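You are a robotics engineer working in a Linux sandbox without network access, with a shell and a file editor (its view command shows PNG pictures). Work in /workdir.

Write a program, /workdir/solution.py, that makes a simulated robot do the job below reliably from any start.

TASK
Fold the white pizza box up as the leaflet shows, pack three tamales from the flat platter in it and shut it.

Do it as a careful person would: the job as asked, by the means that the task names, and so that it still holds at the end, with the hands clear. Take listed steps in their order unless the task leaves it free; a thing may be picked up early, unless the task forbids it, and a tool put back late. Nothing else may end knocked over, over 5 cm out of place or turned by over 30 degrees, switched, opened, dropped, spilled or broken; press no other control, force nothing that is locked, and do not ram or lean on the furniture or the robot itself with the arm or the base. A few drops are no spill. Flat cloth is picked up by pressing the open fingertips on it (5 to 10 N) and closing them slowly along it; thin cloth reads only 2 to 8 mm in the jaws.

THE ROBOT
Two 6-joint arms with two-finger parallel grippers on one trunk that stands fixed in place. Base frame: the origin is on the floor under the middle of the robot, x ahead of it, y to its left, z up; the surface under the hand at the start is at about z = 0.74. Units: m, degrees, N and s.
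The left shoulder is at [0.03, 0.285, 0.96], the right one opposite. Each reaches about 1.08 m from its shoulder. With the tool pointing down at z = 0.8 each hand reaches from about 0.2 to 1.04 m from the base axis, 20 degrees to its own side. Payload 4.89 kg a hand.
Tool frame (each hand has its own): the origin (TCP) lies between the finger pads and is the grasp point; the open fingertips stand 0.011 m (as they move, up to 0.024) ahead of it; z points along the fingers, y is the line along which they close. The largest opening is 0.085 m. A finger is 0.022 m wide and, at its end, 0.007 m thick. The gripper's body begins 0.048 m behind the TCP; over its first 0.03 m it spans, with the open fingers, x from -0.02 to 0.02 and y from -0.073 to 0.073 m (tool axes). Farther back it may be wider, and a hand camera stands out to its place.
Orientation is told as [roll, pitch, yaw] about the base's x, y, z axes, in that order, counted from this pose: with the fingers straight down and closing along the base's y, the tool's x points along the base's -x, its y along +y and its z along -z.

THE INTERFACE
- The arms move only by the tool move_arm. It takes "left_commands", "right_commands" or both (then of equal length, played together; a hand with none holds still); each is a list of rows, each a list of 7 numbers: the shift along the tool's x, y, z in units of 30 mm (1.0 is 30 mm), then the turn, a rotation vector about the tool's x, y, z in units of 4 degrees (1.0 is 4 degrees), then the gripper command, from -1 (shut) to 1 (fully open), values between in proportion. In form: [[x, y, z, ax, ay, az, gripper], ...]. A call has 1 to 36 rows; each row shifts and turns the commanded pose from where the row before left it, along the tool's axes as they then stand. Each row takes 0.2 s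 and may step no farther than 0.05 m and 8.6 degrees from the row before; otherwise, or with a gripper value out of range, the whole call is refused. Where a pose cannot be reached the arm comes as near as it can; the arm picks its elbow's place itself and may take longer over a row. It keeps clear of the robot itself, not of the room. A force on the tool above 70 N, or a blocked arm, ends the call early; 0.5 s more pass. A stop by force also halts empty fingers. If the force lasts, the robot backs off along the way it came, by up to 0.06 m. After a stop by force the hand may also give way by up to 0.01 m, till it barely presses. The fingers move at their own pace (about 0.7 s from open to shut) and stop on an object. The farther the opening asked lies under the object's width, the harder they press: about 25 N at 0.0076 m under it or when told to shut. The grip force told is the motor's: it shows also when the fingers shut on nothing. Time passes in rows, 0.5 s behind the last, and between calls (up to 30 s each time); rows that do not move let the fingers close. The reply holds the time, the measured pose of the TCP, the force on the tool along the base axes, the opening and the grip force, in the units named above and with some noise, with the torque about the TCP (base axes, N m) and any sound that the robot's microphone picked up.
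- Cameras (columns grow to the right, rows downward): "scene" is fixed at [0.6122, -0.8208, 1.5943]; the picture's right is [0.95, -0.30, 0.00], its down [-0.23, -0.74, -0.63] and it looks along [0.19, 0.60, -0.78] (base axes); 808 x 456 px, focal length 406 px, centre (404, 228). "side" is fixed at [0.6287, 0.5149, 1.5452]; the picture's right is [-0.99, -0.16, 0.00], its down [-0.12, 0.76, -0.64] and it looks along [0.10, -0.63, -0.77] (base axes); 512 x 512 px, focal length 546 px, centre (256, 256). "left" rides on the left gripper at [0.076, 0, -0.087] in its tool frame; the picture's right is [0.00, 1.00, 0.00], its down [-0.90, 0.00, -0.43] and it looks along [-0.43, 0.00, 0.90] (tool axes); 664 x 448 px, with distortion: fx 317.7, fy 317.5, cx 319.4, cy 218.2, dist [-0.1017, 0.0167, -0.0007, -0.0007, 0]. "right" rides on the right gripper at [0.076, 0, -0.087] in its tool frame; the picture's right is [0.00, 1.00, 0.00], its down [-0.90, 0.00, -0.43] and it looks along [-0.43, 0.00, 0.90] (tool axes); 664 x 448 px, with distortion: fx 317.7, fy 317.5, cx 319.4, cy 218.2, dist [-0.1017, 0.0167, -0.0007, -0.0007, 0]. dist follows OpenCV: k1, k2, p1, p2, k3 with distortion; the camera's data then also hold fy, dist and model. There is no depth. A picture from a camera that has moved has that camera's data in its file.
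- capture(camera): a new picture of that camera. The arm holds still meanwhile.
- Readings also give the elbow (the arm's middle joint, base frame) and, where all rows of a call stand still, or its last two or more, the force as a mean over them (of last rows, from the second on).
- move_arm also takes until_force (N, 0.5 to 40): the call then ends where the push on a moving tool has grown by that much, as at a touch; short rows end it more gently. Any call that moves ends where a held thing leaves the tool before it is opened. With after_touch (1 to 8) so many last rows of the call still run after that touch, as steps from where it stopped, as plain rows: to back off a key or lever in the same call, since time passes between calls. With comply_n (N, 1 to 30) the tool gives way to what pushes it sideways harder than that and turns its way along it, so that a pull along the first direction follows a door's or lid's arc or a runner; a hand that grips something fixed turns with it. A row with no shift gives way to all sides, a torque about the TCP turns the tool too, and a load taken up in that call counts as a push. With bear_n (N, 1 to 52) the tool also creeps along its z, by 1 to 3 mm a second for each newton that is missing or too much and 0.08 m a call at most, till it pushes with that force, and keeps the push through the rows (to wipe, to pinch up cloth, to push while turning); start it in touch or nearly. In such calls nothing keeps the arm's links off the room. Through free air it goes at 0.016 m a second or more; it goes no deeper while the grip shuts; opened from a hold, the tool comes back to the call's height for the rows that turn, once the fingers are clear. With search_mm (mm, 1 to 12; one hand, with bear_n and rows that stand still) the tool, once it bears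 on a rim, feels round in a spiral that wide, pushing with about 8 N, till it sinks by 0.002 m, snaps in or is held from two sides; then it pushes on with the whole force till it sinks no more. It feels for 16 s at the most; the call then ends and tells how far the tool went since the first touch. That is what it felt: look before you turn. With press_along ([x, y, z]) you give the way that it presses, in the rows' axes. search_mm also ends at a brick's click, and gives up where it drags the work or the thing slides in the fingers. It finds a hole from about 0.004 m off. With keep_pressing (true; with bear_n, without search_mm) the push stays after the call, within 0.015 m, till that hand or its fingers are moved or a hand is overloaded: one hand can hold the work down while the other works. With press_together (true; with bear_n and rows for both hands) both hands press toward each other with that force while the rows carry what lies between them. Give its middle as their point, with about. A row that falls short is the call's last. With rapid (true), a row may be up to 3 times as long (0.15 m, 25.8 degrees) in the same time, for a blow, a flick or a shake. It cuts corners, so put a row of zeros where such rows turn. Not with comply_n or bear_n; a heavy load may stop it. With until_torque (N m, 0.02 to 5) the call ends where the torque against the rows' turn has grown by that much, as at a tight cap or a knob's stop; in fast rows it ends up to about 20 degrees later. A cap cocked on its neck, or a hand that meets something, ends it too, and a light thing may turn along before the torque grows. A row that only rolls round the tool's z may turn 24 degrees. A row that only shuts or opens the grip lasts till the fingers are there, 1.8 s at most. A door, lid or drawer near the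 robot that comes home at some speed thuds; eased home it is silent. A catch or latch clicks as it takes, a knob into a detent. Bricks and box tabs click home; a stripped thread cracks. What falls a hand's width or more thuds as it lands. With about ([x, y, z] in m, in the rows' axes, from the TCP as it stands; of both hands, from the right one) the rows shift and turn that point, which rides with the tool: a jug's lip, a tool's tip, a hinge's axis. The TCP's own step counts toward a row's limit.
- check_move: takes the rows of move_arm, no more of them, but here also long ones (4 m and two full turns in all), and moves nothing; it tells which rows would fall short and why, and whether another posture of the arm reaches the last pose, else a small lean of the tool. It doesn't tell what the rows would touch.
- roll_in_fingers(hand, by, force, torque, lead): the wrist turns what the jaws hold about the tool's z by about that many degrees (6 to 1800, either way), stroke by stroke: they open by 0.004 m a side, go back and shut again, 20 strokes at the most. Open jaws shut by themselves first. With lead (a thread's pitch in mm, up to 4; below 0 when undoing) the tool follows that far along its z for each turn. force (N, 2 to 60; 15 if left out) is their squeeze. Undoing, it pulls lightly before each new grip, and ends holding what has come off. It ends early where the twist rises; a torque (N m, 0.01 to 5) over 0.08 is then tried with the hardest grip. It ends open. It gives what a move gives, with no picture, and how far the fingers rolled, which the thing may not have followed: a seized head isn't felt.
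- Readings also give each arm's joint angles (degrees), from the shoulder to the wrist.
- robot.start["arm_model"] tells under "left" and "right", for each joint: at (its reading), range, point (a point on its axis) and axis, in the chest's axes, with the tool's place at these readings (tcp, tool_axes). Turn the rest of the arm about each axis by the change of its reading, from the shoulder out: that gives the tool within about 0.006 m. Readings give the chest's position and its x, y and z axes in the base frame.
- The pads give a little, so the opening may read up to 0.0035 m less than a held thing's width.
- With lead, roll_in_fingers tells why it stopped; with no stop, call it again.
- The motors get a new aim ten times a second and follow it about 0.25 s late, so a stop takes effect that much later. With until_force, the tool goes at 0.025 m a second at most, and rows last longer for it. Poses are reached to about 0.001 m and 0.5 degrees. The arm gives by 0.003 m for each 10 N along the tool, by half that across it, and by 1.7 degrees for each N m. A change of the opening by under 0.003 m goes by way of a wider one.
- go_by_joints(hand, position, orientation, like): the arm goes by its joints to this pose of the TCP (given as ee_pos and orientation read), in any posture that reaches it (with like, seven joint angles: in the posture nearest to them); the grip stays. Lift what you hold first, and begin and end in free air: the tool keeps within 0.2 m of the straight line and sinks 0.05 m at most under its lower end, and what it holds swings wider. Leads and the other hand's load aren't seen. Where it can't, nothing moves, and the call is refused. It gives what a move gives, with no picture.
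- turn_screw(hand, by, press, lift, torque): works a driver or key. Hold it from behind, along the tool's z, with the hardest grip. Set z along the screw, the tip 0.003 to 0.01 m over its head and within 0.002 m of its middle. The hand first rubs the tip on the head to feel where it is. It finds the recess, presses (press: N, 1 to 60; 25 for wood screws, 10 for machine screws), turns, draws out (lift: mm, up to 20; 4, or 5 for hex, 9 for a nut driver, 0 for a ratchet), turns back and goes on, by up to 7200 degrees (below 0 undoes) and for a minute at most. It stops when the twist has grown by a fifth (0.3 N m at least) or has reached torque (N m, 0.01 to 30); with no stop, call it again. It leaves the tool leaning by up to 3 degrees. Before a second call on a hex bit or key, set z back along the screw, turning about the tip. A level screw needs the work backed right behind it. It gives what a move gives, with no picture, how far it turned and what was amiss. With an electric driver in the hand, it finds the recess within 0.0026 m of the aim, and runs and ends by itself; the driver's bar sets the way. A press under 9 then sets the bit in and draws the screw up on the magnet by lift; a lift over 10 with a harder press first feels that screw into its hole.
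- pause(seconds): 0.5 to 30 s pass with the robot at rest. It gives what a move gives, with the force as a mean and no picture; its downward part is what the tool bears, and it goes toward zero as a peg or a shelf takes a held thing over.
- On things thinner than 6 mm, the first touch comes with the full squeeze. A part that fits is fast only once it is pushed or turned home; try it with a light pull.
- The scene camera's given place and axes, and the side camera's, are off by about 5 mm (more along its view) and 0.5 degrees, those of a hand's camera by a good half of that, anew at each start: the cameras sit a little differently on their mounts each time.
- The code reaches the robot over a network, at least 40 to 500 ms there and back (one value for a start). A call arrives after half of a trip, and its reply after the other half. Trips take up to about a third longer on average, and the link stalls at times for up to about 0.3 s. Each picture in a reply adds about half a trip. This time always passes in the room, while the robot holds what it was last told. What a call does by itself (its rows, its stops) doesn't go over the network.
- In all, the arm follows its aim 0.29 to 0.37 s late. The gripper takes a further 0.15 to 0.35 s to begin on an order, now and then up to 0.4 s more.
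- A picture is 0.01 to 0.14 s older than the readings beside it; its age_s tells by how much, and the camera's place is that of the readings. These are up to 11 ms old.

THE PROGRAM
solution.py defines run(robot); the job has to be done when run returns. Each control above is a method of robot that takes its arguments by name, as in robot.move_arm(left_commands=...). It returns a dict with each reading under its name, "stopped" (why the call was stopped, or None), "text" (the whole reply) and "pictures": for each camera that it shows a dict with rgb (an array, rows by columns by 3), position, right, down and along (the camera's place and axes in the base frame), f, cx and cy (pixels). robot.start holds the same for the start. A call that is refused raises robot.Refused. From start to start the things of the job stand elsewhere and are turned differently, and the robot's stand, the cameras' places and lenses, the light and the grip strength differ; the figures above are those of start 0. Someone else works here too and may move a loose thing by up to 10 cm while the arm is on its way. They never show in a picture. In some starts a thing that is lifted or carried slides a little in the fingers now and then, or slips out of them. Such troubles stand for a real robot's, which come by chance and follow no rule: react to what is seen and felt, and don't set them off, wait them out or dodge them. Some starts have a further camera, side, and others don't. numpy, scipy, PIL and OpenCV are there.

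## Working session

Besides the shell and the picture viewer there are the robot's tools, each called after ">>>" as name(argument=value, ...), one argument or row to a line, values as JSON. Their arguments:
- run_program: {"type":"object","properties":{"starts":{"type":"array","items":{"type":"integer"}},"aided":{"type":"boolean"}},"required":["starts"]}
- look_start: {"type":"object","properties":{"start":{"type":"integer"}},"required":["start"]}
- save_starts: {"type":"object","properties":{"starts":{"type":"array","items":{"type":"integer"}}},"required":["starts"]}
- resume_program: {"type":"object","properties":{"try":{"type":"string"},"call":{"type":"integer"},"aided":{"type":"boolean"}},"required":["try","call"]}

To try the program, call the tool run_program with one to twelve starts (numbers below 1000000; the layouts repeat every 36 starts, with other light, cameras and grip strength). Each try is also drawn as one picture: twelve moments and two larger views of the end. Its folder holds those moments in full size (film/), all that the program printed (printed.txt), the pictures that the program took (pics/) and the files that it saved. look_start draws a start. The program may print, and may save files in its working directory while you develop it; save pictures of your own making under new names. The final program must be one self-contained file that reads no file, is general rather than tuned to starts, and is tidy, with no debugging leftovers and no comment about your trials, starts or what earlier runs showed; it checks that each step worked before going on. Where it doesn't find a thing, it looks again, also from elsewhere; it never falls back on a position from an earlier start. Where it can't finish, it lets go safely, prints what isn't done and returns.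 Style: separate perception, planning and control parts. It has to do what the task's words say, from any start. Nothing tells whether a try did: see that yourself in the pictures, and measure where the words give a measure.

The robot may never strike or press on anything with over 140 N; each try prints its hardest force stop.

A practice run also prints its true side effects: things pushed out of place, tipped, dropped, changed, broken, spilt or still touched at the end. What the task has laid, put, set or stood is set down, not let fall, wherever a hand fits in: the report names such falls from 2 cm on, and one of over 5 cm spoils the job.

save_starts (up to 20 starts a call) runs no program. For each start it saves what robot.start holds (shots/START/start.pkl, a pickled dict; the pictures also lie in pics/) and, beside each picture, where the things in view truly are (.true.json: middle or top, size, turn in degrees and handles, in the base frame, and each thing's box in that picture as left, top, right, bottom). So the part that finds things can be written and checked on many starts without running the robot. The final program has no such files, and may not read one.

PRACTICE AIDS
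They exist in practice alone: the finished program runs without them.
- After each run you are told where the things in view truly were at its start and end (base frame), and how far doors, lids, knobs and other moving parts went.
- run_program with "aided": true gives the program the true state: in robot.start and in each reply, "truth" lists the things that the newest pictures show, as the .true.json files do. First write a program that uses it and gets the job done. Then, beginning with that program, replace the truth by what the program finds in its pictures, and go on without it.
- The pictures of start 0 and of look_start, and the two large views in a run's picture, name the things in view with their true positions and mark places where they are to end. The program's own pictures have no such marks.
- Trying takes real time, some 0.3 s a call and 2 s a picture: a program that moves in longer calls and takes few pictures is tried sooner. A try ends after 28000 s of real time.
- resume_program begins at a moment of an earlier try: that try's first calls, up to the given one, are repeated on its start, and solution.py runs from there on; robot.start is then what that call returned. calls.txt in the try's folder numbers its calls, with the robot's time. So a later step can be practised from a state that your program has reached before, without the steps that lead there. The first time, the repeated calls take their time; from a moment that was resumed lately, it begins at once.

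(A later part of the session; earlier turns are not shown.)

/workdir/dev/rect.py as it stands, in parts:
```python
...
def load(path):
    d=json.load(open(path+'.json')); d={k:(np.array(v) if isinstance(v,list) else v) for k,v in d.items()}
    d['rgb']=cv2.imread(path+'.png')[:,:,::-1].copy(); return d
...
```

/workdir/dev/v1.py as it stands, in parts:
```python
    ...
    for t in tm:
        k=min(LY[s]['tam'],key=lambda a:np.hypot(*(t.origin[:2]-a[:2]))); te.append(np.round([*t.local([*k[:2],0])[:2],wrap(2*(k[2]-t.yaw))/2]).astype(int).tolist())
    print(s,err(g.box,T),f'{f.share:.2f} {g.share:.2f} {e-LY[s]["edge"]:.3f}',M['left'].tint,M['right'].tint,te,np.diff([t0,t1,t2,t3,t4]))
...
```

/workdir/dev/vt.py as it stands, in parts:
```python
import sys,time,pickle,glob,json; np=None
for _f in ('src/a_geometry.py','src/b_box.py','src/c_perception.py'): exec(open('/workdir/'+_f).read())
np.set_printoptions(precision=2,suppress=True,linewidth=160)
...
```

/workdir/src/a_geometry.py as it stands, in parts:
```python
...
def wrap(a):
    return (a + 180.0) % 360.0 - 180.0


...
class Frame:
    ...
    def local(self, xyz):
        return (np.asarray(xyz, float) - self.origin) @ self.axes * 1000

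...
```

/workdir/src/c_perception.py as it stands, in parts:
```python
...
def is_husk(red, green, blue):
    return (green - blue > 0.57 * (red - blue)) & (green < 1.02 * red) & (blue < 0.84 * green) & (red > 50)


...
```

View /workdir/pics/l007.png

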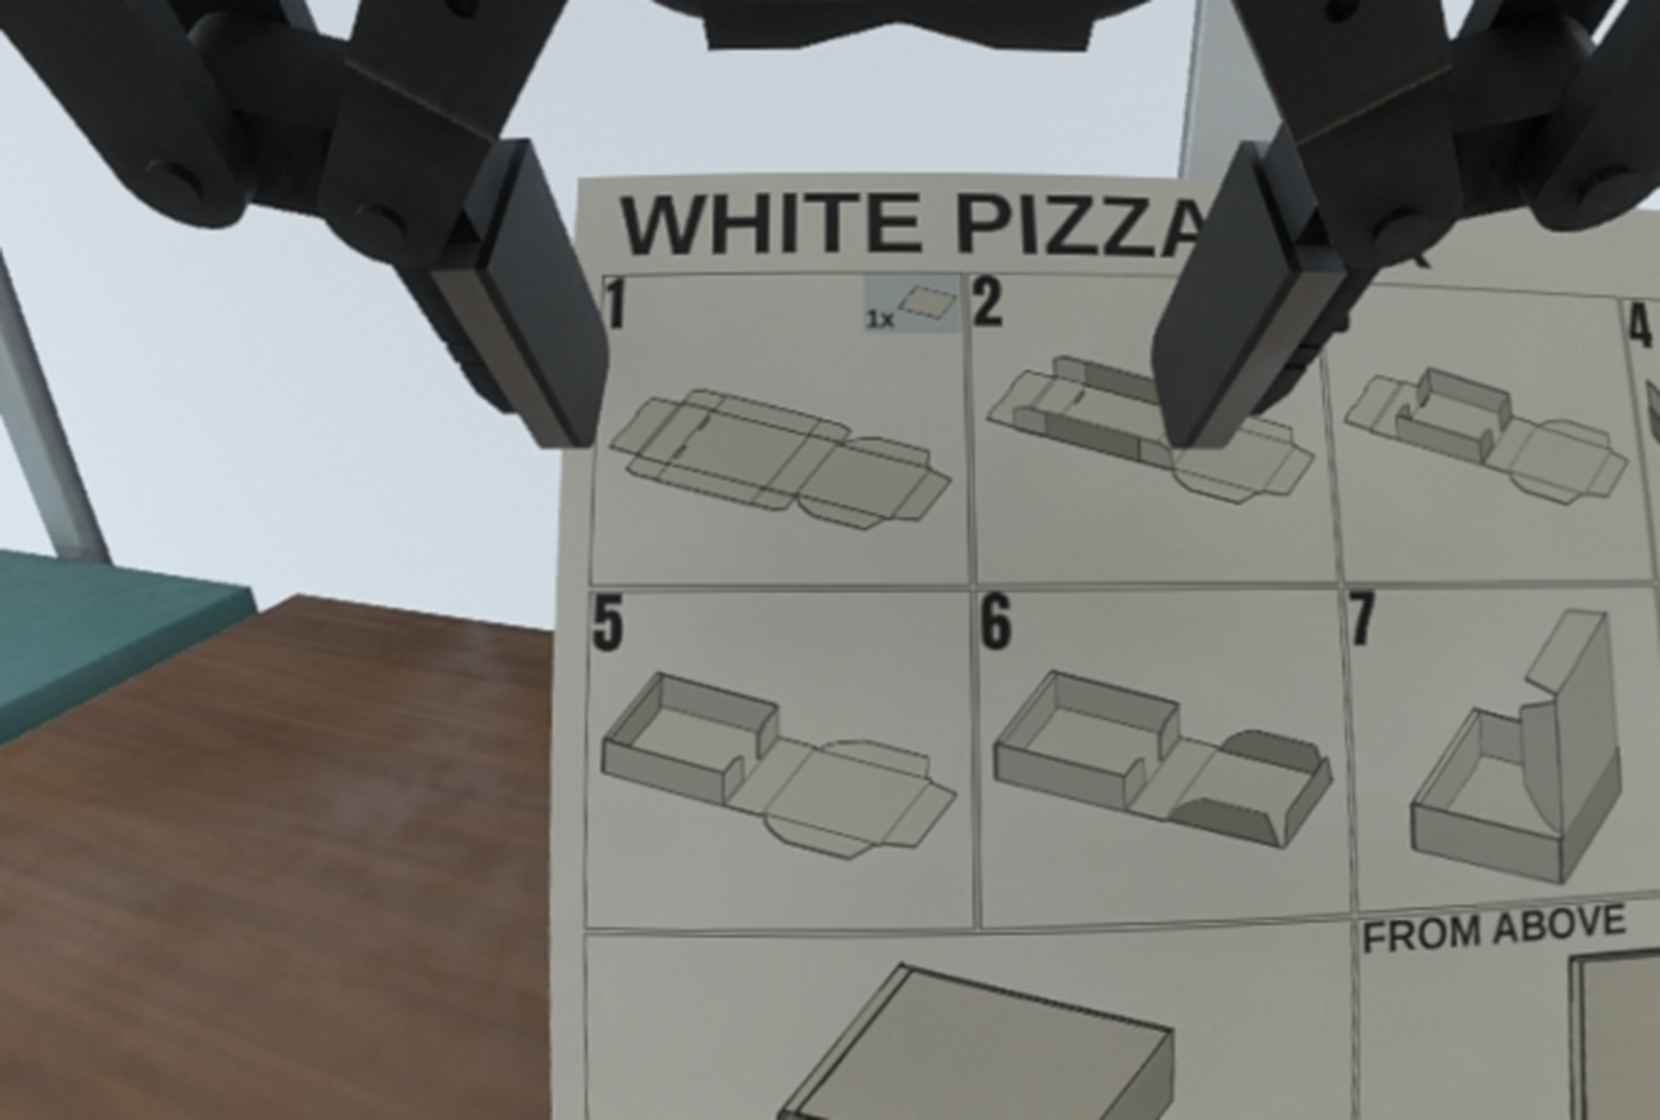

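```bash
cd /workdir; python3 - <<'E'
p='src/c_perception.py'; s=open(p).read()
s=s.replace("(green - blue > 0.57 * (red - blue))","(green - blue > 0.63 * (red - blue))")
open(p,'w').write(s)
p='dev/v1.py'; s=open(p).read()
s=s.replace("te.append(np.round([*t.local([*k[:2],0])[:2],wrap(2*(k[2]-t.yaw))/2]).astype(int).tolist())","te.append(np.round([*t.local([*k[:2],0])[:2],wrap(2*(k[2]-t.yaw))/2]).astype(int).tolist() if np.hypot(*(t.origin[:2]-k[:2]))<0.03 else t.origin.round(2).tolist())")
open(p,'w').write(s)
E
python3 dev/v1.py; cat dev/lsim.py | head -150; cat dev/lt.py; cat dev/t8.py
```

```text
1 [-0.15 -0.35 -0.05] 0.90 0.94 -0.002 [0.99 1.   0.98] [1.04 1.   0.95] [[-1, 1, 1], [0, 1, 1]] [1.1  0.31 0.02 1.1 ]
2 [-0.32 -0.27  0.1 ] 0.68 0.96 0.002 [1.01 1.   0.95] [0.97 1.   0.97] [[0, 2, 0], [0, 3, 1], [0, 3, 1]] [1.07 0.4  0.02 0.79]
3 [ 0.25  1.61 -0.16] 0.50 0.92 0.002 [1.01 1.   0.98] [0.9  1.   1.04] [[1, 0, 2], [1, 1, 2], [1, 2, 2]] [1.12 0.26 0.02 0.82]
4 [-0.45 -1.04  0.15] 0.79 0.95 0.002 [1.05 1.   0.95] [1.   1.   0.98] [[0, -2, -2], [0, -1, -2], [-1, -1, -3]] [1.03 0.29 0.02 0.7 ]
5 [ 0.72 -0.38 -0.24] 0.51 0.95 -0.002 [0.98 1.   0.97] [1.04 1.   0.93] [[-3, -1, -2], [-4, -1, -2], [-7, 11, -4]] [1.3  0.48 0.03 0.92]
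6 [0.02 0.83 0.02] 0.72 0.94 0.002 [1.   1.   0.98] [0.93 1.   1.02] [[1, 1, 0], [0, 2, 1], [-1, 1, 3]] [1.06 0.29 0.02 0.98]
7 [ 0.48 -0.27  0.19] 0.52 0.94 0.000 [1.02 1.   0.96] [1.09 1.   0.92] [[0, -1, 0], [-3, -1, 0], [-3, -1, 0]] [1.52 0.29 0.02 0.89]
8 [-0.47 -1.06 -0.13] 0.69 0.95 0.002 [0.96 1.   0.99] [1.02 1.   0.98] [[-4, -2, -2], [0, -2, 2], [-5, -4, -2]] [1.07 0.28 0.02 1.14]
9 [-0.58 -0.44 -0.02] 0.88 0.94 -0.004 [1.04 1.   0.93] [1.03 1.   0.94] [[-5, 2, -1], [-6, 0, -2], [-6, -1, -2]] [1.12 0.41 0.02 0.82]
10 [0.13 0.9  0.02] 0.83 0.94 0.004 [1.01 1.   1.01] [1.   1.   0.99] [[-1, -1, 0], [0, -2, 0], [0, -2, -1]] [1.1  0.3  0.02 0.82]
11 [0.08 0.56 0.  ] 0.77 0.94 0.000 [1.   1.   0.97] [0.99 1.   0.97] [[0, 3, 1], [-1, 3, 1], [0, 3, 0]] [1.11 0.27 0.02 1.13]
29 [ 0.55 -0.02  0.18] 0.88 0.93 0.000 [0.98 1.   0.97] [0.99 1.   0.96] [[-1, -1, 1], [0, -1, 1], [-2, -1, 2]] [1.09 0.28 0.02 0.8 ]
"""Rough local model (own measurements) with the same call interface, for design only."""
import numpy as np, mujoco, cv2, pickle, copy
from scipy.spatial.transform import Rotation as Rot
from scipy.spatial import ConvexHull
R0=np.diag([-1.,1,-1]); T=2.9
def mir(P): return [(-u,v) for u,v in P]
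def flip(P): return [(u,-v) for u,v in P]
def rect(a,b,c,d): return [(a,c),(b,c),(b,d),(a,d)]
EAR=[(89.9,88.1),(137.8,88.1),(137.8,130),(128,148),(89.9,148)]
WING=[(82,151.5),(88,153),(98,160),(110,172),(120,187),(127.5,201),(127.5,294),(82,312)]
PAN={ # name: parent, pivot, axis, polys, length
'':(None,(0,0),None,[rect(-86.5,86.5,-83,91.6),rect(-86.5,86.5,-91.6,-87.3),rect(-30,30,-87.3,-83),rect(66,86.5,-87.3,-83),rect(-86.5,-66,-87.3,-83)],0),
'right side':('',(86.5,0),(0,-1),[rect(86.5,139.7,-88.1,88.1)],176),
'left side':('',(-86.5,0),(0,1),[rect(-139.7,-86.5,-88.1,88.1)],176),
'right back ear':('right side',(113,88.1),(1,0),[EAR],49),
'right front ear':('right side',(113,-88.1),(-1,0),[flip(EAR)],49),
'left back ear':('left side',(-113,88.1),(1,0),[mir(EAR)],49),
'left front ear':('left side',(-113,-88.1),(-1,0),[flip(mir(EAR))],49),
'front wall':('',(0,-91.6),(-1,0),[rect(-87.5,87.5,-144.6,-91.6)],173),
'wall top':('front wall',(0,-144.6),(-1,0),[rect(-84,84,-151.4,-144.6)],168),
'inner wall':('wall top',(0,-151.4),(-1,0),[[(-83.5,-151.4),(83.5,-151.4),(81,-202.6),(-81,-202.6)],rect(32,64,-205.2,-202.6),rect(-64,-32,-205.2,-202.6)],168),
'back wall':('',(0,91.6),(1,0),[rect(-86.5,86.5,91.6,144.6)],173),
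'lid':('back wall',(0,144.6),(1,0),[rect(-83,83,144.6,317.5)],165),
'right lid wing':('lid',(82,231),(0,-1),[WING],160),
'left lid wing':('lid',(-82,231),(0,1),[mir(WING)],160),
'lid flap':('lid',(0,317.5),(1,0),[[(-79,317.5),(79,317.5),(66,362.5),(-66,362.5)]],158)}
def f(v): return ' '.join(f'{x:.6f}' for x in v)
def hand(h):
    G='friction="0.78" priority="2" contype="%d" conaffinity="%d"'%((2,5) if h=='left' else (4,3))
    s=f'<body name="{h}" gravcomp="1"><freejoint name="{h}"/><inertial pos="0 0 0" mass="2" diaginertia=".02 .02 .02"/>'
    H=G.replace('0.78','0.5')
    s+=f'<geom name="{h}_body" type="cylinder" size=".039 .085" pos="0 0 -.17" {H}/><geom name="{h}_palm" type="box" size=".018 .036 .012" pos="0 0 -.075" {H}/>'
    s+=f'<geom name="{h}_cam" type="box" size=".016 .016 .014" pos=".082 0 -.099" euler="0 -25 0" {H}/><geom name="{h}_stalk" type="capsule" size=".006" fromto=".04 0 -.12 .08 0 -.102" {H}/><geom name="{h}_block" type="box" size=".012 .02 .018" pos="-.045 0 -.097" {H}/>'
    for k,y in (('a',1),('b',-1)):
        s+=f'''<body pos="0 {y*.0132} -.0776" gravcomp="1"><joint name="{h}{k}" axis="{y} 0 0" armature=".002" damping=".3"/><inertial pos="0 0 0" mass=".05" diaginertia="1e-5 1e-5 1e-5"/>
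        <geom name="{h}_link{k}" type="box" size=".0185 .005 .032" pos="0 {y*.0185} .022" euler="{-y*40} 0 0" {H}/>
        <body pos="0 {y*.037} .044" gravcomp="1"><joint name="{h}{k}2" axis="{-y} 0 0" armature=".002"/><inertial pos="0 0 0" mass=".05" diaginertia="1e-5 1e-5 1e-5"/>
        <geom name="{h}_pad{k}" type="box" size=".011 .0035 .01875" pos="0 {-y*.0042} .02585" {G}/>
        <geom name="{h}_back{k}" type="box" size=".008 .0025 .018" pos="0 {y*.0017} .02" {H}/>
        <geom name="{h}_fol{k}" type="box" size=".0135 .014 .006" pos="0 {y*.010} -.003" euler="{-y*20} 0 0" {H}/></body></body>
        <body pos="0 {y*.0306} -.0836" gravcomp="1"><joint name="{h}{k}3" axis="{y} 0 0" armature=".002"/><inertial pos="0 0 0" mass=".05" diaginertia="1e-5 1e-5 1e-5"/>
        <geom name="{h}_drv{k}" type="capsule" size=".007" fromto="0 0 0 0 {y*.0315} -.004" {H}/><geom name="{h}_cpl{k}" type="capsule" size=".007" fromto="0 {y*.0315} -.004 0 {y*.0376} .0435" {H}/></body>'''
    return s+'</body>'
def xml(c,yaw,tam,edge,mu):
    meshes=''
    def body(n):
        nonlocal meshes
        par,pv,ax,polys,L=PAN[n]; s=''
        if par is None: s=f'<body name="base" pos="{c[0]} {c[1]} {0.74+T/2000}" euler="0 0 {yaw}"><freejoint name="box"/>'
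        else:
            pp=PAN[par][1]; s=f'<body name="{n}" pos="{(pv[0]-pp[0])/1000} {(pv[1]-pp[1])/1000} 0"><joint name="{n}" axis="{ax[0]} {ax[1]} 0" armature="2e-5" damping="{L*2.5e-5}" frictionloss="{L*6e-5}" range="-120 178" solreffriction="0.004 1" solimpfriction=".99 .999 .001"/>'
        for i,P in enumerate(polys):
            V=np.array([(u-pv[0],v-pv[1],z) for u,v in P for z in(-T/2,T/2)])/1000; lo,hi=V.min(0),V.max(0)
            a=f'name="{n or "base"}{i}" density="170" friction="{mu}" priority="1" contype="1" conaffinity="1"'
            if len(P)==4 and len({u for u,v in P})==2 and len({v for u,v in P})==2: s+=f'<geom type="box" pos="{f((lo+hi)/2)}" size="{f((hi-lo)/2)}" {a}/>'
            else: meshes+=f'<mesh name="{n}{i}" vertex="{f(V.ravel())}"/>'; s+=f'<geom type="mesh" mesh="{n}{i}" {a}/>'
        return s+''.join(body(k) for k in PAN if PAN[k][0]==n)+'</body>'
    b=body(''); eq=''; act=''
    for h in('left','right'):
        for j in('b','a2','b2','a3','b3'): eq+=f'<joint joint1="{h}{j}" joint2="{h}a" solref="0.004 1" solimp=".99 .999 .001"/>'
        act+=f'<position joint="{h}a" kp="40" forcerange="-2.6 2.6"/>'
    ts=''.join(f'<body name="t{i}" pos="{t[0]} {t[1]} .7596" euler="0 0 {t[2]}"><freejoint/><geom name="tam{i}" type="box" size=".06 .0195 .0115" mass=".09" friction=".6" contype="1" conaffinity="1"/></body>' for i,t in enumerate(tam))
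    pl=f'<geom name="platter" type="box" size=".075 .11 .004" pos="{np.mean([t[0] for t in tam])} {np.mean([t[1] for t in tam])} .744" euler="0 0 {np.mean([t[2] for t in tam])}"/>' if tam else ''
    return f'''<mujoco><option timestep="0.002" jacobian="sparse" cone="elliptic" impratio="20" integrator="implicitfast" noslip_iterations="0"/><default><geom solref="0.004 1" solimp=".99 .999 .0005"/></default>
<asset>{meshes}</asset><worldbody><geom name="table" type="box" size=".35 .6 .02" pos="{edge+.35} -.2 .72"/>{pl}{b}{ts}{hand('left')}{hand('right')}</worldbody><equality>{eq}</equality><actuator>{act}</actuator></mujoco>'''
def jang(w): return np.radians(40.06)-np.arcsin((w/2-0.0055)/0.0575)
class Refused(Exception): pass
class Sim:
    Refused=Refused
    def __init__(s,c=(0.72,-0.17),yaw=180,tam=(),edge=0.58,mu=0.35,poses=None,kscale=1.,seed=0):
        s.m=m=mujoco.MjModel.from_xml_string(xml(c,yaw,tam,edge,mu)); s.d=d=mujoco.MjData(m); s.nt=len(tam)
        s.names=[n for n in PAN if n]; s.j=np.array([m.joint(n).id for n in s.names]); s.qa=m.jnt_qposadr[s.j]
        s.L=np.array([PAN[n][4] for n in s.names])/176*kscale; s.mx=np.zeros(14); s.pl=np.zeros(14)
        s.rng=np.random.default_rng(seed); s.e={h:np.zeros(3) for h in('left','right')}; s.ef=dict(s.e); s.cmd={}; s.aim={}; s.g={}; s.w={}; s.F={}; s.log=[]; s.frames=[]; s.hits={}
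        for h,p in(('left',(0.55,0.2,1.0)),('right',(0.55,-0.3,1.0))):
            a=m.joint(h).qposadr[0]; d.qpos[a:a+3]=p; d.qpos[a+3:a+7]=np.roll(Rot.from_matrix(R0).as_quat(),1)
            s.cmd[h]=(np.array(p),R0.copy()); s.aim[h]=(np.array(p),np.roll(Rot.from_matrix(R0).as_quat(),1)); s.g[h]=1.; s.w[h]=0.085; s.F[h]=np.zeros(3)
            v=m.joint(h).dofadr[0]; m.dof_damping[v:v+3]=130; m.dof_damping[v+3:v+6]=1.6
        s.crease(0); mujoco.mj_forward(m,d); s.start=s.reply(); s.tf=0; s.every=None
    def crease(s,dt):
        q=np.degrees(s.d.qpos[s.qa]); s.mx=np.maximum(s.mx,q)
        s.pl=np.minimum(s.pl,np.where(q<-15,0.66*(q+15),np.maximum(q+9,0))); s.pl=np.where(q>15,np.maximum(s.pl,0.57*(q-15)),s.pl); s.pl+=(q>15)*np.maximum(0,0.65*(q-15)-s.pl)*dt/2.5
        mx=np.maximum(s.mx,15); Tq=0.16+0.075*np.exp(-(mx-15)/50)
        s.m.jnt_stiffness[s.j]=s.L*Tq/np.radians(mx-0.57*(mx-15)); s.m.qpos_spring[s.qa]=np.radians(s.pl)
        for n in getattr(s,'locked',()): j=s.m.joint(n); j.stiffness[0]=3; j.qpos_spring[0]=np.pi/2
    def step(s,target,dur,until=None):
        m,d=s.m,s.d; n=int(round(dur/0.02)); st={h:(s.cmd[h][0].copy(),s.cmd[h][1].copy()) for h in s.cmd}
        def quat(R): q=np.zeros(4); mujoco.mju_mat2Quat(q,np.ascontiguousarray(R).ravel()); return q
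        def sub(a,b): e=np.zeros(3); mujoco.mju_subQuat(e,a,b); return e
        def add(q,e): q=q.copy(); mujoco.mju_quatIntegrate(q,e,1.); return q
        q0={h:quat(st[h][1]) for h in st}; rv={h:sub(quat(target[h][1]),q0[h]) for h in target}; B={h:d.body(h) for h in st}; K=np.array([2900,2900,1650.])
        for i in range(1,n+1):
            s.crease(0.02)
            for k,h in enumerate(('left','right')):
                cp,cq=(st[h][0]+(target[h][0]-st[h][0])*i/n,add(q0[h],rv[h]*i/n)) if h in target else (st[h][0],q0[h])
                cp=cp+s.e[h]; p,q=s.aim[h]; s.aim[h]=(p+(cp-p)*0.15,add(q,sub(cq,q)*0.15))
                s.w[h]+=min(.0024,max(-.0024,(s.g[h]+1)/2*0.085-0.002*(s.g[h]<-0.99)-s.w[h])); d.ctrl[k]=jang(s.w[h])
            for _ in range(2):
                for h,b in B.items():
                    b.xfrc_applied[:3]=(s.aim[h][0]-b.xpos)*K; b.xfrc_applied[3:]=b.xmat.reshape(3,3)@sub(s.aim[h][1],b.xquat)*34
                mujoco.mj_step(m,d,5)
            if i%5==0: s.contacts()
            if s.every and d.time>s.tf: s.tf=d.time+s.every; s.snap()
            if until:
                s.contacts()
                if any(np.linalg.norm(s.F[h]-until[1][h])>until[0] for h in target): return True
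        s.cmd.update(target); s.log.append({h:s.cmd[h] for h in s.cmd})
    def contacts(s):
        m,d=s.m,s.d; F={h:np.zeros(3) for h in s.F}; w=np.zeros(6)
        if not hasattr(s,'gn'): s.gn=[m.geom(g).name for g in range(m.ngeom)]; s.ish=np.array(['_' in n for n in s.gn])
        G=d.contact.geom
        for i in np.nonzero(s.ish[G].any(1))[0] if len(G) else []:
            c=d.contact[int(i)]; n=[s.gn[g] for g in G[i]]
            for k in(0,1):
                h=n[k].split('_')[0]
                if h in F and '_' in n[k]:
                    mujoco.mj_contactForce(m,d,i,w); F[h]+=c.frame.reshape(3,3).T@w[:3]*(1 if k else -1)
                    if 'pad' not in n[k] and w[0]>0.3: key=(n[k],n[1-k]); s.hits[key]=round(max(s.hits.get(key,0),w[0]),1)
        s.F=F
    def move_arm(s,left_commands=None,right_commands=None,until_force=None,**kw):
        rows={h:r for h,r in(('left',left_commands),('right',right_commands)) if r}; n=len(list(rows.values())[0]); stop=None
        assert n<=36 and all(len(r)==n for r in rows.values())
        s.contacts(); until=(until_force,dict(s.F)) if until_force else None
        for i in range(n):
            tg={}; dur=0.2
            for h,r in rows.items():
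                r=np.array(r[i]); p,R=s.cmd[h]; assert np.linalg.norm(r[:3])*.03<=.0501 and np.linalg.norm(r[3:6])*4<=(8.61 if r[[0,1,2,3,4]].any() else 24),r
                tg[h]=(p+R@r[:3]*0.03,R@Rot.from_rotvec(r[3:6]*4,degrees=True).as_matrix()); s.g[h]=r[6]
                L=np.linalg.norm(r[:3])*30
                if L>0.1: s.e[h]=s.e[h]*0.65+s.rng.normal(size=3)*min(1.,0.09*L)/1000
                if until: dur=max(dur,np.linalg.norm(r[:3])*.03/0.025)
            if s.step(tg,dur,until):
                stop='force changed as was asked'
                for h in rows: s.cmd[h]=(s.d.body(h).xpos.copy(),s.cmd[h][1])
                break
        s.step({},0.6); r=s.reply(); r['stopped']=stop; return r
    def pause(s,seconds): s.step({},seconds); return s.reply()
    def capture(s,camera): return dict(s.reply(),pictures={})
    def reply(s):
        m,d=s.m,s.d; s.contacts(); r=dict(stopped=None,text='',time_s=round(d.time,1),pictures={})
        for h in s.F:
            b=d.body(h); r[h+'_ee_pos']=np.round(b.xpos,4).tolist(); r[h+'_orientation']=Rot.from_matrix(b.xmat.reshape(3,3)@R0).as_euler('xyz',degrees=True).round(1).tolist()
            r[h+'_ft_force']=s.F[h].round(1).tolist(); r[h+'_opening']=round(max(0,2*(0.0575*np.sin(np.radians(40.06)-d.joint(h+'a').qpos[0])+0.0055)),4); r[h+'_grip_force']=0.; r[h+'_torque']=[0,0,0]
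        b=d.body('base'); R=b.xmat.reshape(3,3)
        t=[dict(name='white pizza box',centre=b.xpos.round(3).tolist(),yaw=round(np.degrees(np.arctan2(R[1,0],R[0,0]))),tilt=round(np.degrees(np.arccos(min(1,R[2,2])))))]
        t+=[dict(name='white pizza box '+n,pivot=d.body(n).xpos.round(4).tolist(),now=round(np.degrees(d.joint(n).qpos[0]),1)) for n in s.names]
        for i in range(s.nt):
            b=d.body(f't{i}'); R=b.xmat.reshape(3,3); t.append(dict(name='tamale',centre=b.xpos.round(3).tolist(),yaw=round(np.degrees(np.arctan2(R[1,0],R[0,0])))))
        r['truth']=t; return r
    def lock_front(s):
import sys,time,pickle; sys.path.insert(0,'/workdir/dev')
from lsim import Sim
for _f in ('src/a_geometry.py','src/d_control.py','dev/devkit.py','dev/job.py'): exec(open('/workdir/'+_f).read())
ECHO=True
def save(r,A,n): r.aim_saved=A.aim; r.save(f'/workdir/dev/{n}.pkl')
def load(n):
    r=pickle.load(open(f'/workdir/dev/{n}.pkl','rb')); r.start=r.reply(); r.hits={}; r.frames=[]; r.every=None; A=make_arms(r); A.aim=r.aim_saved
    return r,A,Job(A)
exec(open('/workdir/dev/lt.py').read())
r,A,J=load('s5'); r.lock_front(); r.m.body('base').mass[0]+=0.27
for n in ('right lid wing','left lid wing'):
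    i=r.names.index(n); r.mx[i]=165; r.pl[i]=93
J.flap(92); J.go('right',J.B.hand(0,350,150,(0,10),camera=(0,1)))
r.views=[(0,5,(0,30,90),1.0)]
J.lid_up(); r.every=3; J.shut(); print(r.hits); r.snap(); r.frames=r.frames[-16:]; r.film('pics/a.png')
```

```bash
cd /workdir; ls runs/028_start0/pics | wc -l; ls runs/028_start0/pics | head -20; head -20 runs/028_start0/calls.txt | cut -c1-200; tail -3 runs/028_start0/calls.txt | cut -c1-200; sed -n 150,200p dev/lsim.py; python3 - <<'E'
import pickle
o=pickle.load(open('runs/028_start0/look_02_flank.pkl','rb'))
print({k:(v if k!='rgb' else v.shape) for k,v in o[0][1].items()}); print(o[0][2].keys())
s=pickle.load(open('shots/0/start.pkl','rb')); print(s.keys()); print(s['text'][:1500])
E
```

```text
152
000_left.json
000_left.png
000_right.json
000_right.png
000_scene.json
000_scene.png
000_side.json
000_side.png
007_left.json
007_left.png
008_right.json
008_right.png
010_left.json
010_left.png
011_right.json
011_right.png
026_left.json
026_left.png
027_right.json
027_right.png
1 4.0 s move_arm
2 5.3 s move_arm
3 9.0 s move_arm
4 11.1 s move_arm
5 11.2 s capture
6 11.4 s capture
7 14.4 s move_arm
8 14.5 s capture
9 14.7 s capture
10 16.6 s move_arm
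11 18.3 s move_arm
12 20.0 s move_arm
13 21.7 s move_arm
14 23.9 s move_arm
15 24.9 s move_arm
16 25.9 s move_arm
17 29.0 s move_arm
18 32.9 s move_arm
19 34.8 s move_arm
20 34.9 s capture
257 456.7 s pause
258 456.8 s capture
259 456.9 s capture
    def lock_front(s):
        s.locked=['right side','left side','right front ear','left front ear','front wall','wall top','inner wall']
        for n in s.locked: s.d.joint(n).qpos[0]=np.pi/2
        for n in('right back ear','left back ear'): s.d.joint(n).qpos[0]=1.57; i=s.names.index(n); s.mx[i]=168; s.pl[i]=90
        s.step({},0.3); s.start=s.reply()
    def save(s,path): pickle.dump(s,open(path,'wb'))
    def polys(s):
        m,d=s.m,s.d; out=[]
            n=m.geom(g).name; t=m.geom_type[g]; z=m.geom_size[g]
            if n=='table': continue
            if t==6: V=np.array([(a,b,c) for a in(-1,1) for b in(-1,1) for c in(-1,1)])*z
            elif t==7: i=m.geom_dataid[g]; V=m.mesh_vert[m.mesh_vertadr[i]:m.mesh_vertadr[i]+m.mesh_vertnum[i]].astype(float)
            else: V=np.array([(z[0]*np.cos(a),z[0]*np.sin(a),c*z[1]) for a in np.arange(10)*np.pi/5 for c in(-1,1)])
            col=(90,90,200) if n.startswith('left_') else (90,170,90) if n.startswith('right_') else (220,180,90) if n.startswith('tam') else (60,120,140) if n=='platter' else (235,235,225) if not any(k in n for k in('ear','wing','flap','inner')) else (240,200,190)
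            out.append((V@d.geom_xmat[g].reshape(3,3).T+d.geom_xpos[g],col))
        return out
    def render(s,az,el,cen=(0,0,40),scale=1.2,size=(380,300)):
        b=s.d.body('base'); R=b.xmat.reshape(3,3); yaw=np.arctan2(R[1,0],R[0,0]); Rz=Rot.from_euler('z',yaw).as_matrix()
        c=b.xpos+Rz@np.array(cen)/1000; a=np.radians(az)+yaw; e=np.radians(el)
        w=np.array([np.cos(a)*np.cos(e),np.sin(a)*np.cos(e),np.sin(e)]); x=np.array([-np.sin(a),np.cos(a),0]); y=np.cross(w,x); M=np.array([x,-y,w])
        W,H=size; im=np.full((H,W,3),70,np.uint8); zb=np.full((H,W),-9.); ids=np.zeros((H,W),np.int32); X,Y=np.meshgrid(np.arange(W),np.arange(H))
        for k,(V,col) in enumerate(s.polys()):
            P=(V-c)@M.T*1000*scale+[W/2,H/2,0]; lo=np.clip(np.floor(P.min(0)[:2]).astype(int),0,size); hi=np.clip(np.ceil(P.max(0)[:2]).astype(int)+1,0,size)
            if (hi<=lo).any(): continue
            E=np.unique(ConvexHull(P).equations.round(5),axis=0); sl=np.s_[lo[1]:hi[1],lo[0]:hi[0]]
            D=-(E[:,0,None,None]*X[sl]+E[:,1,None,None]*Y[sl]+E[:,3,None,None]); nz=E[:,2]; fr=nz>1e-4; bk=nz<-1e-4
            Zf=D[fr]/nz[fr,None,None]; zf=Zf.min(0); ok=(zf>=(D[bk]/nz[bk,None,None]).max(0))&(D[~fr&~bk]>=0).all(0)&(zf/1e4>zb[sl])
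            fi=Zf.argmin(0); sh=0.65+0.35*(E[fr][:,:3]@np.array([-.3,-.6,.74]))[fi]
            im[sl][ok]=(sh[ok][:,None]*col).clip(0,255); zb[sl][ok]=zf[ok]/1e4; ids[sl][ok]=k+1
        im[:-1,:-1][(ids[:-1,:-1]!=ids[1:,:-1])|(ids[:-1,:-1]!=ids[:-1,1:])]=20
        cv2.putText(im,f'{s.d.time:.1f}',(3,12),0,.4,(255,255,0)); return im
    views=[(-35,30,(0,0,50),1.0)]
    def snap(s): s.frames+= [s.render(*v) for v in s.views]
    def film(s,path,cols=4):
        F=s.frames+[np.zeros_like(s.frames[0])]*(-len(s.frames)%cols)
        cv2.imwrite(path,np.vstack([np.hstack(F[i:i+cols]) for i in range(0,len(F),cols)])[:,:,::-1]); s.frames=[]
{'position': array([ 0.6759, -0.0574,  0.8867]), 'right': array([ 0.9995,  0.0308, -0.0029]), 'down': array([ 0.0206, -0.5939,  0.8043]), 'along': array([ 0.0231, -0.804 , -0.5941]), 'f': 317.7, 'cx': 319.4, 'cy': 218.2, 'fy': 317.5, 'dist': array([-0.1017,  0.0167, -0.0007, -0.0007,  0.    ]), 'model': 'radial', 'age_s': 0.039, 'rgb': (448, 664, 3)}
dict_keys(['stopped', 'text', 'taken', 'truth'])
dict_keys(['stopped', 'text', 'time_s', 'left_ee_pos', 'left_orientation', 'left_ft_force', 'left_torque', 'left_opening', 'left_grip_force', 'left_joint angles', 'left_elbow', 'right_ee_pos', 'right_orientation', 'right_ft_force', 'right_torque', 'right_opening', 'right_grip_force', 'right_joint angles', 'right_elbow', 'chest position', 'chest axes', 'pictures', 'arm_model'])
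time_s: 0.0
left_ee_pos: [0.5314, 0.1788, 1.0105]
left_orientation: [0.0, 0.0, 0.0]
left_ft_force: [0.2, -0.2, -0.2]
left_torque: [0.01, 0.0, -0.02]
left_opening: 0.0852
left_grip_force: 0.0
left_joint angles: [12.4, 5.7, 0.0, 103.7, 109.4, 90.0, 12.4]
left_elbow: [0.1003, 0.4053, 1.3835]
right_ee_pos: [0.5643, -0.2994, 1.0512]
right_orientation: [0.0, 0.0, 0.0]
right_ft_force: [-0.1, 0.1, -0.6]
right_torque: [-0.05, 0.0, -0.03]
right_opening: 0.085
right_grip_force: 0.2
right_joint angles: [-1.5, 2.7, 0.0, 100.9, 103.5, 90.0, -1.5]
right_elbow: [0.081, -0.4135, 1.3841]
chest position: [0.0, -0.0, 0.9599]
chest axes: [[1.0, 0.0, 0.0], [0.0, 1.0, 0.0], [0.0, 0.0, 1.0]]
```

```bash
cd /workdir; for r in runs/02[4-8]_start*; do echo "== $r"; grep -E "pinch|press[0-9]|\[over\]|\[off\]" $r/log.txt | sed -E 's/RS=[0-9]+ LS=[0-9]+ //; s/(RF|LF|RB|LB)=[0-9]+ //g; s/^#[0-9]+ [0-9]+s //' | cut -c1-110; done | head -120
```

```text
== runs/024_start0
== runs/024_start36
[pinch 8.7] 686,-210,-178 FW=13 WT=4 |L 0.9,-0.8,-0.5 |R -6,2.0,39
[over] 686,-210,-178 FW=13 WT=4 |L 0.5,0.6,0.6 |R 0.2,-0.8,-0.3
[press44] 686,-210,-178 FW=13 WT=4 |L -0.6,-0.4,-0.2 |R 1.1,-0.6,0.1
[press38] 686,-210,-178 FW=13 WT=4 |L 0.1,0.5,0.1 |R 0.2,-0.5,0.1
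[press32] 686,-210,-178 FW=13 WT=4 |L -0.9,0.0,1.1 |R -0.5,0.8,0.0
[press27] 686,-210,-178 FW=13 WT=4 |L 0.1,-0.4,0.6 |R 0.0,-0.2,-0.1
[off] 686,-210,-178 FW=13 WT=4 |L -0.5,0.1,0.0 |R 0.4,0.2,-0.1
[off] 680,-99,172 FW=14 WT=5 BW=12 |L 0.0,0.1,-0.3 |R -0.1,-0.8,0.4
[off] 680,-99,172 FW=14 WT=5 BW=12 |L 0.9,0.4,0.3 |R 0.4,0.1,-0.2
[off] 680,-99,172 FW=14 WT=5 BW=12 |L 1.0,-0.7,-0.2 |R 0.7,0.6,-0.8
[off] 680,-99,172 FW=14 WT=5 BW=12 |L 0.5,-0.1,-0.4 |R 0.1,-0.9,-0.4
== runs/024_start72
== runs/025_start0
[pinch 20.9] 690,-212,-178 FW=89 WT=94 IW=67 |L -0.5,-9,2.8 |R -4,-0.6,30
[over] 690,-209,-178 FW=89 WT=92 IW=70 |L -1.0,-0.1,6 |R 0.4,-0.8,-1.1
[press44] 690,-209,-178 FW=89 WT=91 IW=71 |L 0.8,-0.4,6 |R -1.9,-1.9,18
[press38] 690,-209,-178 FW=89 WT=91 IW=71 |L 1.0,-0.7,6 |R -2.2,-3,28
[press32] 690,-209,-178 FW=89 WT=91 IW=71 |L 1.4,-0.3,6 |R -8,-5,42
[press27] 690,-209,-178 FW=89 WT=92 IW=71 |L 0.9,0.3,6 |R -8,-8,49
[off] 691,-209,-178 FW=89 WT=90 IW=73 |L -1.1,1.4,7 |R 0.0,0.7,-0.7
[off] 689,-173,-179 FW=12 WT=43 IW=34 |L -0.4,0.0,0.3 |R -0.5,-0.7,0.5
[off] 689,-173,-179 FW=12 WT=43 IW=34 |L 0.1,-0.2,-0.3 |R -0.7,0.3,0.4
[off] 689,-173,-179 FW=12 WT=43 IW=34 |L 0.1,-0.7,0.4 |R 0.1,0.7,0.6
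[off] 689,-173,-179 FW=12 WT=43 IW=34 |L 0.4,-0.6,0.5 |R -0.1,0.8,0.7
== runs/025_start108
[pinch 19.4] 687,-210,-178 FW=89 WT=88 IW=76 |L 2.4,-6,6 |R -1.4,-1.2,26
[over] 687,-209,-178 FW=89 WT=85 IW=81 |L -1.2,1.3,6 |R -0.5,0.9,0.1
[press44] 687,-209,-178 FW=89 WT=83 IW=83 |L -0.7,1.0,6 |R -4,-2.4,22
[press38] 687,-209,-178 FW=89 WT=83 IW=84 |L 1.0,0.3,5 |R -5,-4,33
[press32] 687,-209,-178 FW=89 WT=82 IW=84 |L 1.0,1.1,7 |R -6,-6,42
[press27] 688,-209,-178 FW=89 WT=82 IW=84 |L 3,1.8,6 |R -9,-8,52
[off] 688,-209,-178 FW=89 WT=78 IW=90 |L 0.2,0.9,8 |R 0.1,0.3,0.0
[off] 694,-115,-179 FW=90 WT=78 IW=101 BW=7 |L 0.8,0.5,1.4 |R 0.3,0.0,-0.1
[off] 694,-115,-179 FW=90 WT=78 IW=101 BW=7 |L -0.3,-0.4,0.6 |R -0.8,-0.2,-0.5
[off] 694,-115,-179 FW=90 WT=78 IW=101 BW=7 |L -1.2,-0.9,0.5 |R 0.3,0.2,0.6
[off] 694,-115,-179 FW=90 WT=78 IW=101 BW=7 |L -0.7,0.6,-0.9 |R 0.4,-0.1,0.5
== runs/025_start36
[pinch 19.8] 687,-209,-179 FW=89 WT=93 IW=69 |L 1.6,-8,7 |R -2.3,-1.7,26
[over] 687,-207,-179 FW=89 WT=89 IW=74 |L -1.5,2.6,12 |R 0.2,0.0,0.4
[press44] 687,-207,-179 FW=89 WT=88 IW=76 |L 0.6,1.1,8 |R -2.1,0.5,20
[press38] 687,-207,-179 FW=89 WT=88 IW=76 |L 0.6,1.7,8 |R -6,-2.4,32
[press32] 687,-207,-179 FW=89 WT=88 IW=76 |L 1.3,1.8,7 |R -8,-2.0,41
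[press27] 688,-207,-179 FW=89 WT=88 IW=76 |L 1.9,2.1,9 |R -13,-4,53
[off] 688,-207,-179 FW=89 WT=85 IW=80 |L -0.7,2.4,9 |R 0.0,-0.8,-0.6
[off] 691,-60,174,t2 FW=21 WT=52 IW=48 BW=6 LID=143 LW=-16 FL=91 |L -0.3,0.9,0.6 |R -0.3,-1.4,2.2
[off] 692,-57,173,t2 FW=21 WT=52 IW=48 BW=7 LID=137 LW=-6 FL=91 |L 0.7,1.2,0.8 |R 0.6,-0.6,0.2
[off] 692,-56,173,t2 FW=21 WT=52 IW=48 LID=130 RW=-7 LW=-6 FL=91 |L -0.7,0.3,0.1 |R 0.2,0.3,0.2
[off] 692,-56,173,t2 FW=21 WT=52 IW=48 LID=84 LW=-6 FL=91 |L 0.5,0.5,-0.9 |R -0.3,-0.2,0.2
== runs/025_start72
[pinch 14.8] 683,-208,-179 FW=90 WT=50 IW=116 |L -4,-1.6,23 |R -0.2,0.0,26
== runs/026_start0
[pinch 14.5] 686,-210,-178 FW=90 WT=73 IW=98 |L -0.3,4,-5 |R -3.0,-0.5,25
[pinch 9.2] 686,-210,-178 FW=90 WT=71 IW=109 |L 1.1,6,-0.9 |R -2.6,-0.2,25
[over] 686,-213,-178 FW=90 WT=71 IW=109 |L 0.1,-1.1,-0.6 |R -0.7,0.0,0.6
[press50 9.5] 686,-213,-178 FW=90 WT=76 IW=105 |L 1.9,0.9,-2.5 |R -3.0,-2.6,16
[press44 9.5] 687,-213,-178 FW=90 WT=80 IW=100 |L 3,0.3,-4 |R -5,-5,26 heard:click, click
[off] 687,-213,-178 FW=90 WT=88 IW=93 |L 0.3,-0.4,-0.1 |R 0.4,-0.1,-0.1
== runs/026_start108
[pinch 9.5] 682,-211,-178 FW=90 WT=57 IW=122 |L 0.2,2.3,-1.6 |R -0.3,-2.7,4
[over] 683,-213,-178 FW=90 WT=59 IW=120 |L 0.4,-0.5,0.4 |R -0.3,-0.1,-0.5
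[press50 9.5] 682,-212,-178 FW=90 WT=59 IW=120 |L -1.4,1.2,-2.1 |R 0.2,-0.2,1.7
[press44 9.5] 683,-212,-178,t1 FW=90 WT=60 IW=120 |L 1.3,0.1,-4 |R -2.3,-0.3,8
[press39 9.5] 683,-212,-178,t1 FW=90 WT=60 IW=119 |L 2.1,0.6,-5 |R -2.5,-1.7,19
[press34 9.5] 683,-212,-178,t1 FW=90 WT=61 IW=119 |L 2.6,0.8,-4 |R -7,-4,30
[pinch 9.3] 682,-213,-178 FW=90 WT=59 IW=120 |L 0.5,0.7,-1.5 |R -0.1,0.2,-0.1
[over] 682,-213,-178 FW=90 WT=59 IW=120 |L 0.0,0.2,-0.8 |R 0.2,-0.1,1.2
[press50 9.3] 681,-212,-178,t2 FW=90 WT=60 IW=120 |L -0.6,-0.3,-3 |R 1.5,-1.4,2.9
[press44 9.3] 681,-212,-178,t3 FW=90 WT=60 IW=119 |L -1.5,0.5,-4 |R -0.4,-1.4,10
[press39 9.3] 681,-212,-178,t3 FW=90 WT=61 IW=119 |L 0.8,0.7,-4 |R -2.6,-3,21
[press34 9.3] 681,-212,-178,t3 FW=90 WT=62 IW=118 |L 2.0,1.3,-5 |R -4,-4,32
[pinch 9.1] 682,-212,-179 FW=90 WT=59 IW=121 |L 0.0,0.0,-0.8 |R -0.5,-0.4,0.0
[over] 682,-213,-179 FW=90 WT=59 IW=120 |L -0.4,-0.5,-0.4 |R -0.1,0.5,0.1
[press50 9.1] 681,-212,-179,t2 FW=90 WT=60 IW=120 |L -0.3,0.8,-5 |R 1.5,-0.1,4
[press44 9.1] 681,-212,-179,t3 FW=90 WT=60 IW=119 |L 0.0,0.1,-5 |R 0.9,-2.6,15
[press39 9.1] 681,-212,-178,t3 FW=90 WT=61 IW=119 |L 1.3,0.1,-5 |R -2.2,-3.0,27
[press34 9.1] 681,-212,-178,t3 FW=90 WT=62 IW=118 |L 2.1,1.7,-6 |R -6,-4,34
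[off] 682,-213,-179,t3 FW=90 WT=63 IW=117 |L 0.8,1.0,-0.8 |R 0.0,-0.8,-0.2
[off] 678,-115,-176 FW=32 WT=28 IW=56 BW=12 |L -0.6,-0.1,0.0 |R 1.0,-0.2,-0.5
[off] 678,-115,-176 FW=32 WT=28 IW=56 BW=12 |L 0.0,0.5,0.4 |R 0.7,-0.1,0.0
[off] 678,-115,-176 FW=32 WT=28 IW=56 BW=12 |L 0.1,0.4,0.2 |R -0.7,0.6,0.3
[off] 678,-115,-176 FW=32 WT=28 IW=56 BW=12 |L -1.0,0.4,0.2 |R 0.3,0.5,0.4
== runs/026_start36
[pinch 4.8] 683,-210,-178 FW=12 WT=6 |L 0.0,-0.5,-0.1 |R -2.3,-2.2,25
[over] 683,-210,-178 FW=12 WT=6 |L -0.5,0.3,-0.5 |R 0.4,0.8,-0.5
[press50 4.8] 683,-210,-178 FW=12 WT=6 |L -0.4,0.1,0.1 |R 0.8,0.0,-0.6
[press44 4.8] 683,-210,-178 FW=12 WT=6 |L 0.4,0.8,0.3 |R 0.0,0.2,0.6
[press39 4.8] 683,-210,-178 FW=12 WT=6 |L 0.4,0.2,-0.3 |R 0.4,0.4,0.5
[press34 4.8] 683,-210,-178 FW=12 WT=6 |L -0.6,1.0,-0.3 |R 0.0,-0.1,-0.3
[pinch 3.3] 683,-211,-178 FW=12 WT=6 |L 0.2,0.4,0.7 |R 0.4,-0.6,0.0
[over] 683,-211,-178 FW=12 WT=6 |L 0.4,-0.2,-0.3 |R 0.7,0.4,-0.2
[press50 2.7] 683,-211,-178 FW=12 WT=6 |L -0.2,-0.4,0.3 |R 0.4,0.8,0.1
[press44 2.7] 683,-211,-178 FW=12 WT=6 |L 0.0,-0.2,-0.1 |R 0.0,-0.2,0.1
[press39 2.7] 683,-211,-178 FW=12 WT=6 |L 0.4,0.3,0.1 |R 0.5,1.2,0.0
[press34 2.7] 683,-211,-178 FW=12 WT=6 |L 0.7,-0.1,0.8 |R -0.3,-0.7,0.7
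[pinch 4.2] 683,-211,-178 FW=12 WT=6 |L -0.2,0.0,-0.4 |R -0.8,0.5,0.2
[over] 683,-211,-178 FW=12 WT=6 |L 0.6,-0.2,0.0 |R 0.6,-0.6,1.1
[press50 4.2] 683,-211,-178 FW=12 WT=6 |L -0.3,-0.5,0.4 |R -0.2,-1.1,2.5
[press44 4.2] 683,-211,-178 FW=12 WT=6 |L 0.4,0.2,0.6 |R 0.1,0.6,-1.0
[press39 4.2] 683,-211,-178 FW=12 WT=6 |L 0.3,-0.8,-0.2 |R 0.3,-0.5,-0.3
[press34 4.2] 683,-211,-178 FW=12 WT=6 |L 0.5,0.3,-1.0 |R -0.2,0.2,-0.1
[off] 683,-211,-178 FW=12 WT=6 |L -0.2,-0.2,0.1 |R -0.1,-0.3,0.8
[off] 664,-92,168 FW=16 WT=8 LID=89 RW=88 LW=89 FL=96 |L -0.2,0.9,0.1 |R 0.4,0.0,0.8
[off] 664,-92,168 FW=16 WT=8 LID=85 RW=88 LW=89 FL=96 |L 0.1,0.3,-0.1 |R 0.1,0.2,0.4
[off] 664,-92,168 FW=16 WT=8 LID=78 RW=87 LW=89 FL=96 |L 0.1,0.3,0.5 |R -0.4,-0.5,0.3
[off] 664,-92,168 LS=87 FW=16 WT=8 LID=58 RW=87 LW=89 FL=96 |L -0.3,0.3,-0.6 |R 0.0,-0.7,0.9
== runs/026_start72
[pinch 3.2] 678,-210,-179 FW=28 WT=7 |L 1.4,0.0,1.3 |R -3,-1.4,26
[over] 678,-210,-178 FW=28 WT=7 |L 0.6,-0.1,-0.6 |R -0.2,-0.4,-0.2
[press50 2.6] 678,-210,-178 FW=28 WT=7 |L 0.7,-0.2,-0.2 |R 0.4,0.6,2.9
[press44 2.6] 678,-210,-178 FW=27 WT=7 |L -0.1,0.7,0.0 |R 0.0,-0.5,-0.3
[press39 2.6] 678,-210,-178 FW=27 WT=7 |L -0.2,-0.1,0.2 |R 0.1,-0.1,0.4
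[press34 2.6] 678,-210,-178 FW=27 WT=7 |L -1.0,0.1,0.6 |R 0.4,0.0,0.3
[pinch 3.7] 678,-210,-178 FW=27 WT=7 |L 0.3,0.7,-0.7 |R -0.3,0.6,0.9
[over] 678,-210,-178 FW=27 WT=7 |L -0.4,0.1,0.4 |R 0.0,0.0,-0.6
[press50 3.7] 678,-210,-178 FW=27 WT=7 |L 0.1,0.6,-0.2 |R -0.1,0.3,0.3
[press44 3.7] 678,-210,-178 FW=27 WT=7 |L -0.3,-0.8,-0.3 |R -0.3,-0.2,-0.2
[press39 3.7] 678,-210,-178 FW=27 WT=7 |L 0.6,0.0,0.1 |R 0.8,-0.3,0.8
[press34 3.7] 678,-209,-178 FW=27 WT=7 |L 0.3,0.5,-0.1 |R 0.1,0.4,-0.1
```

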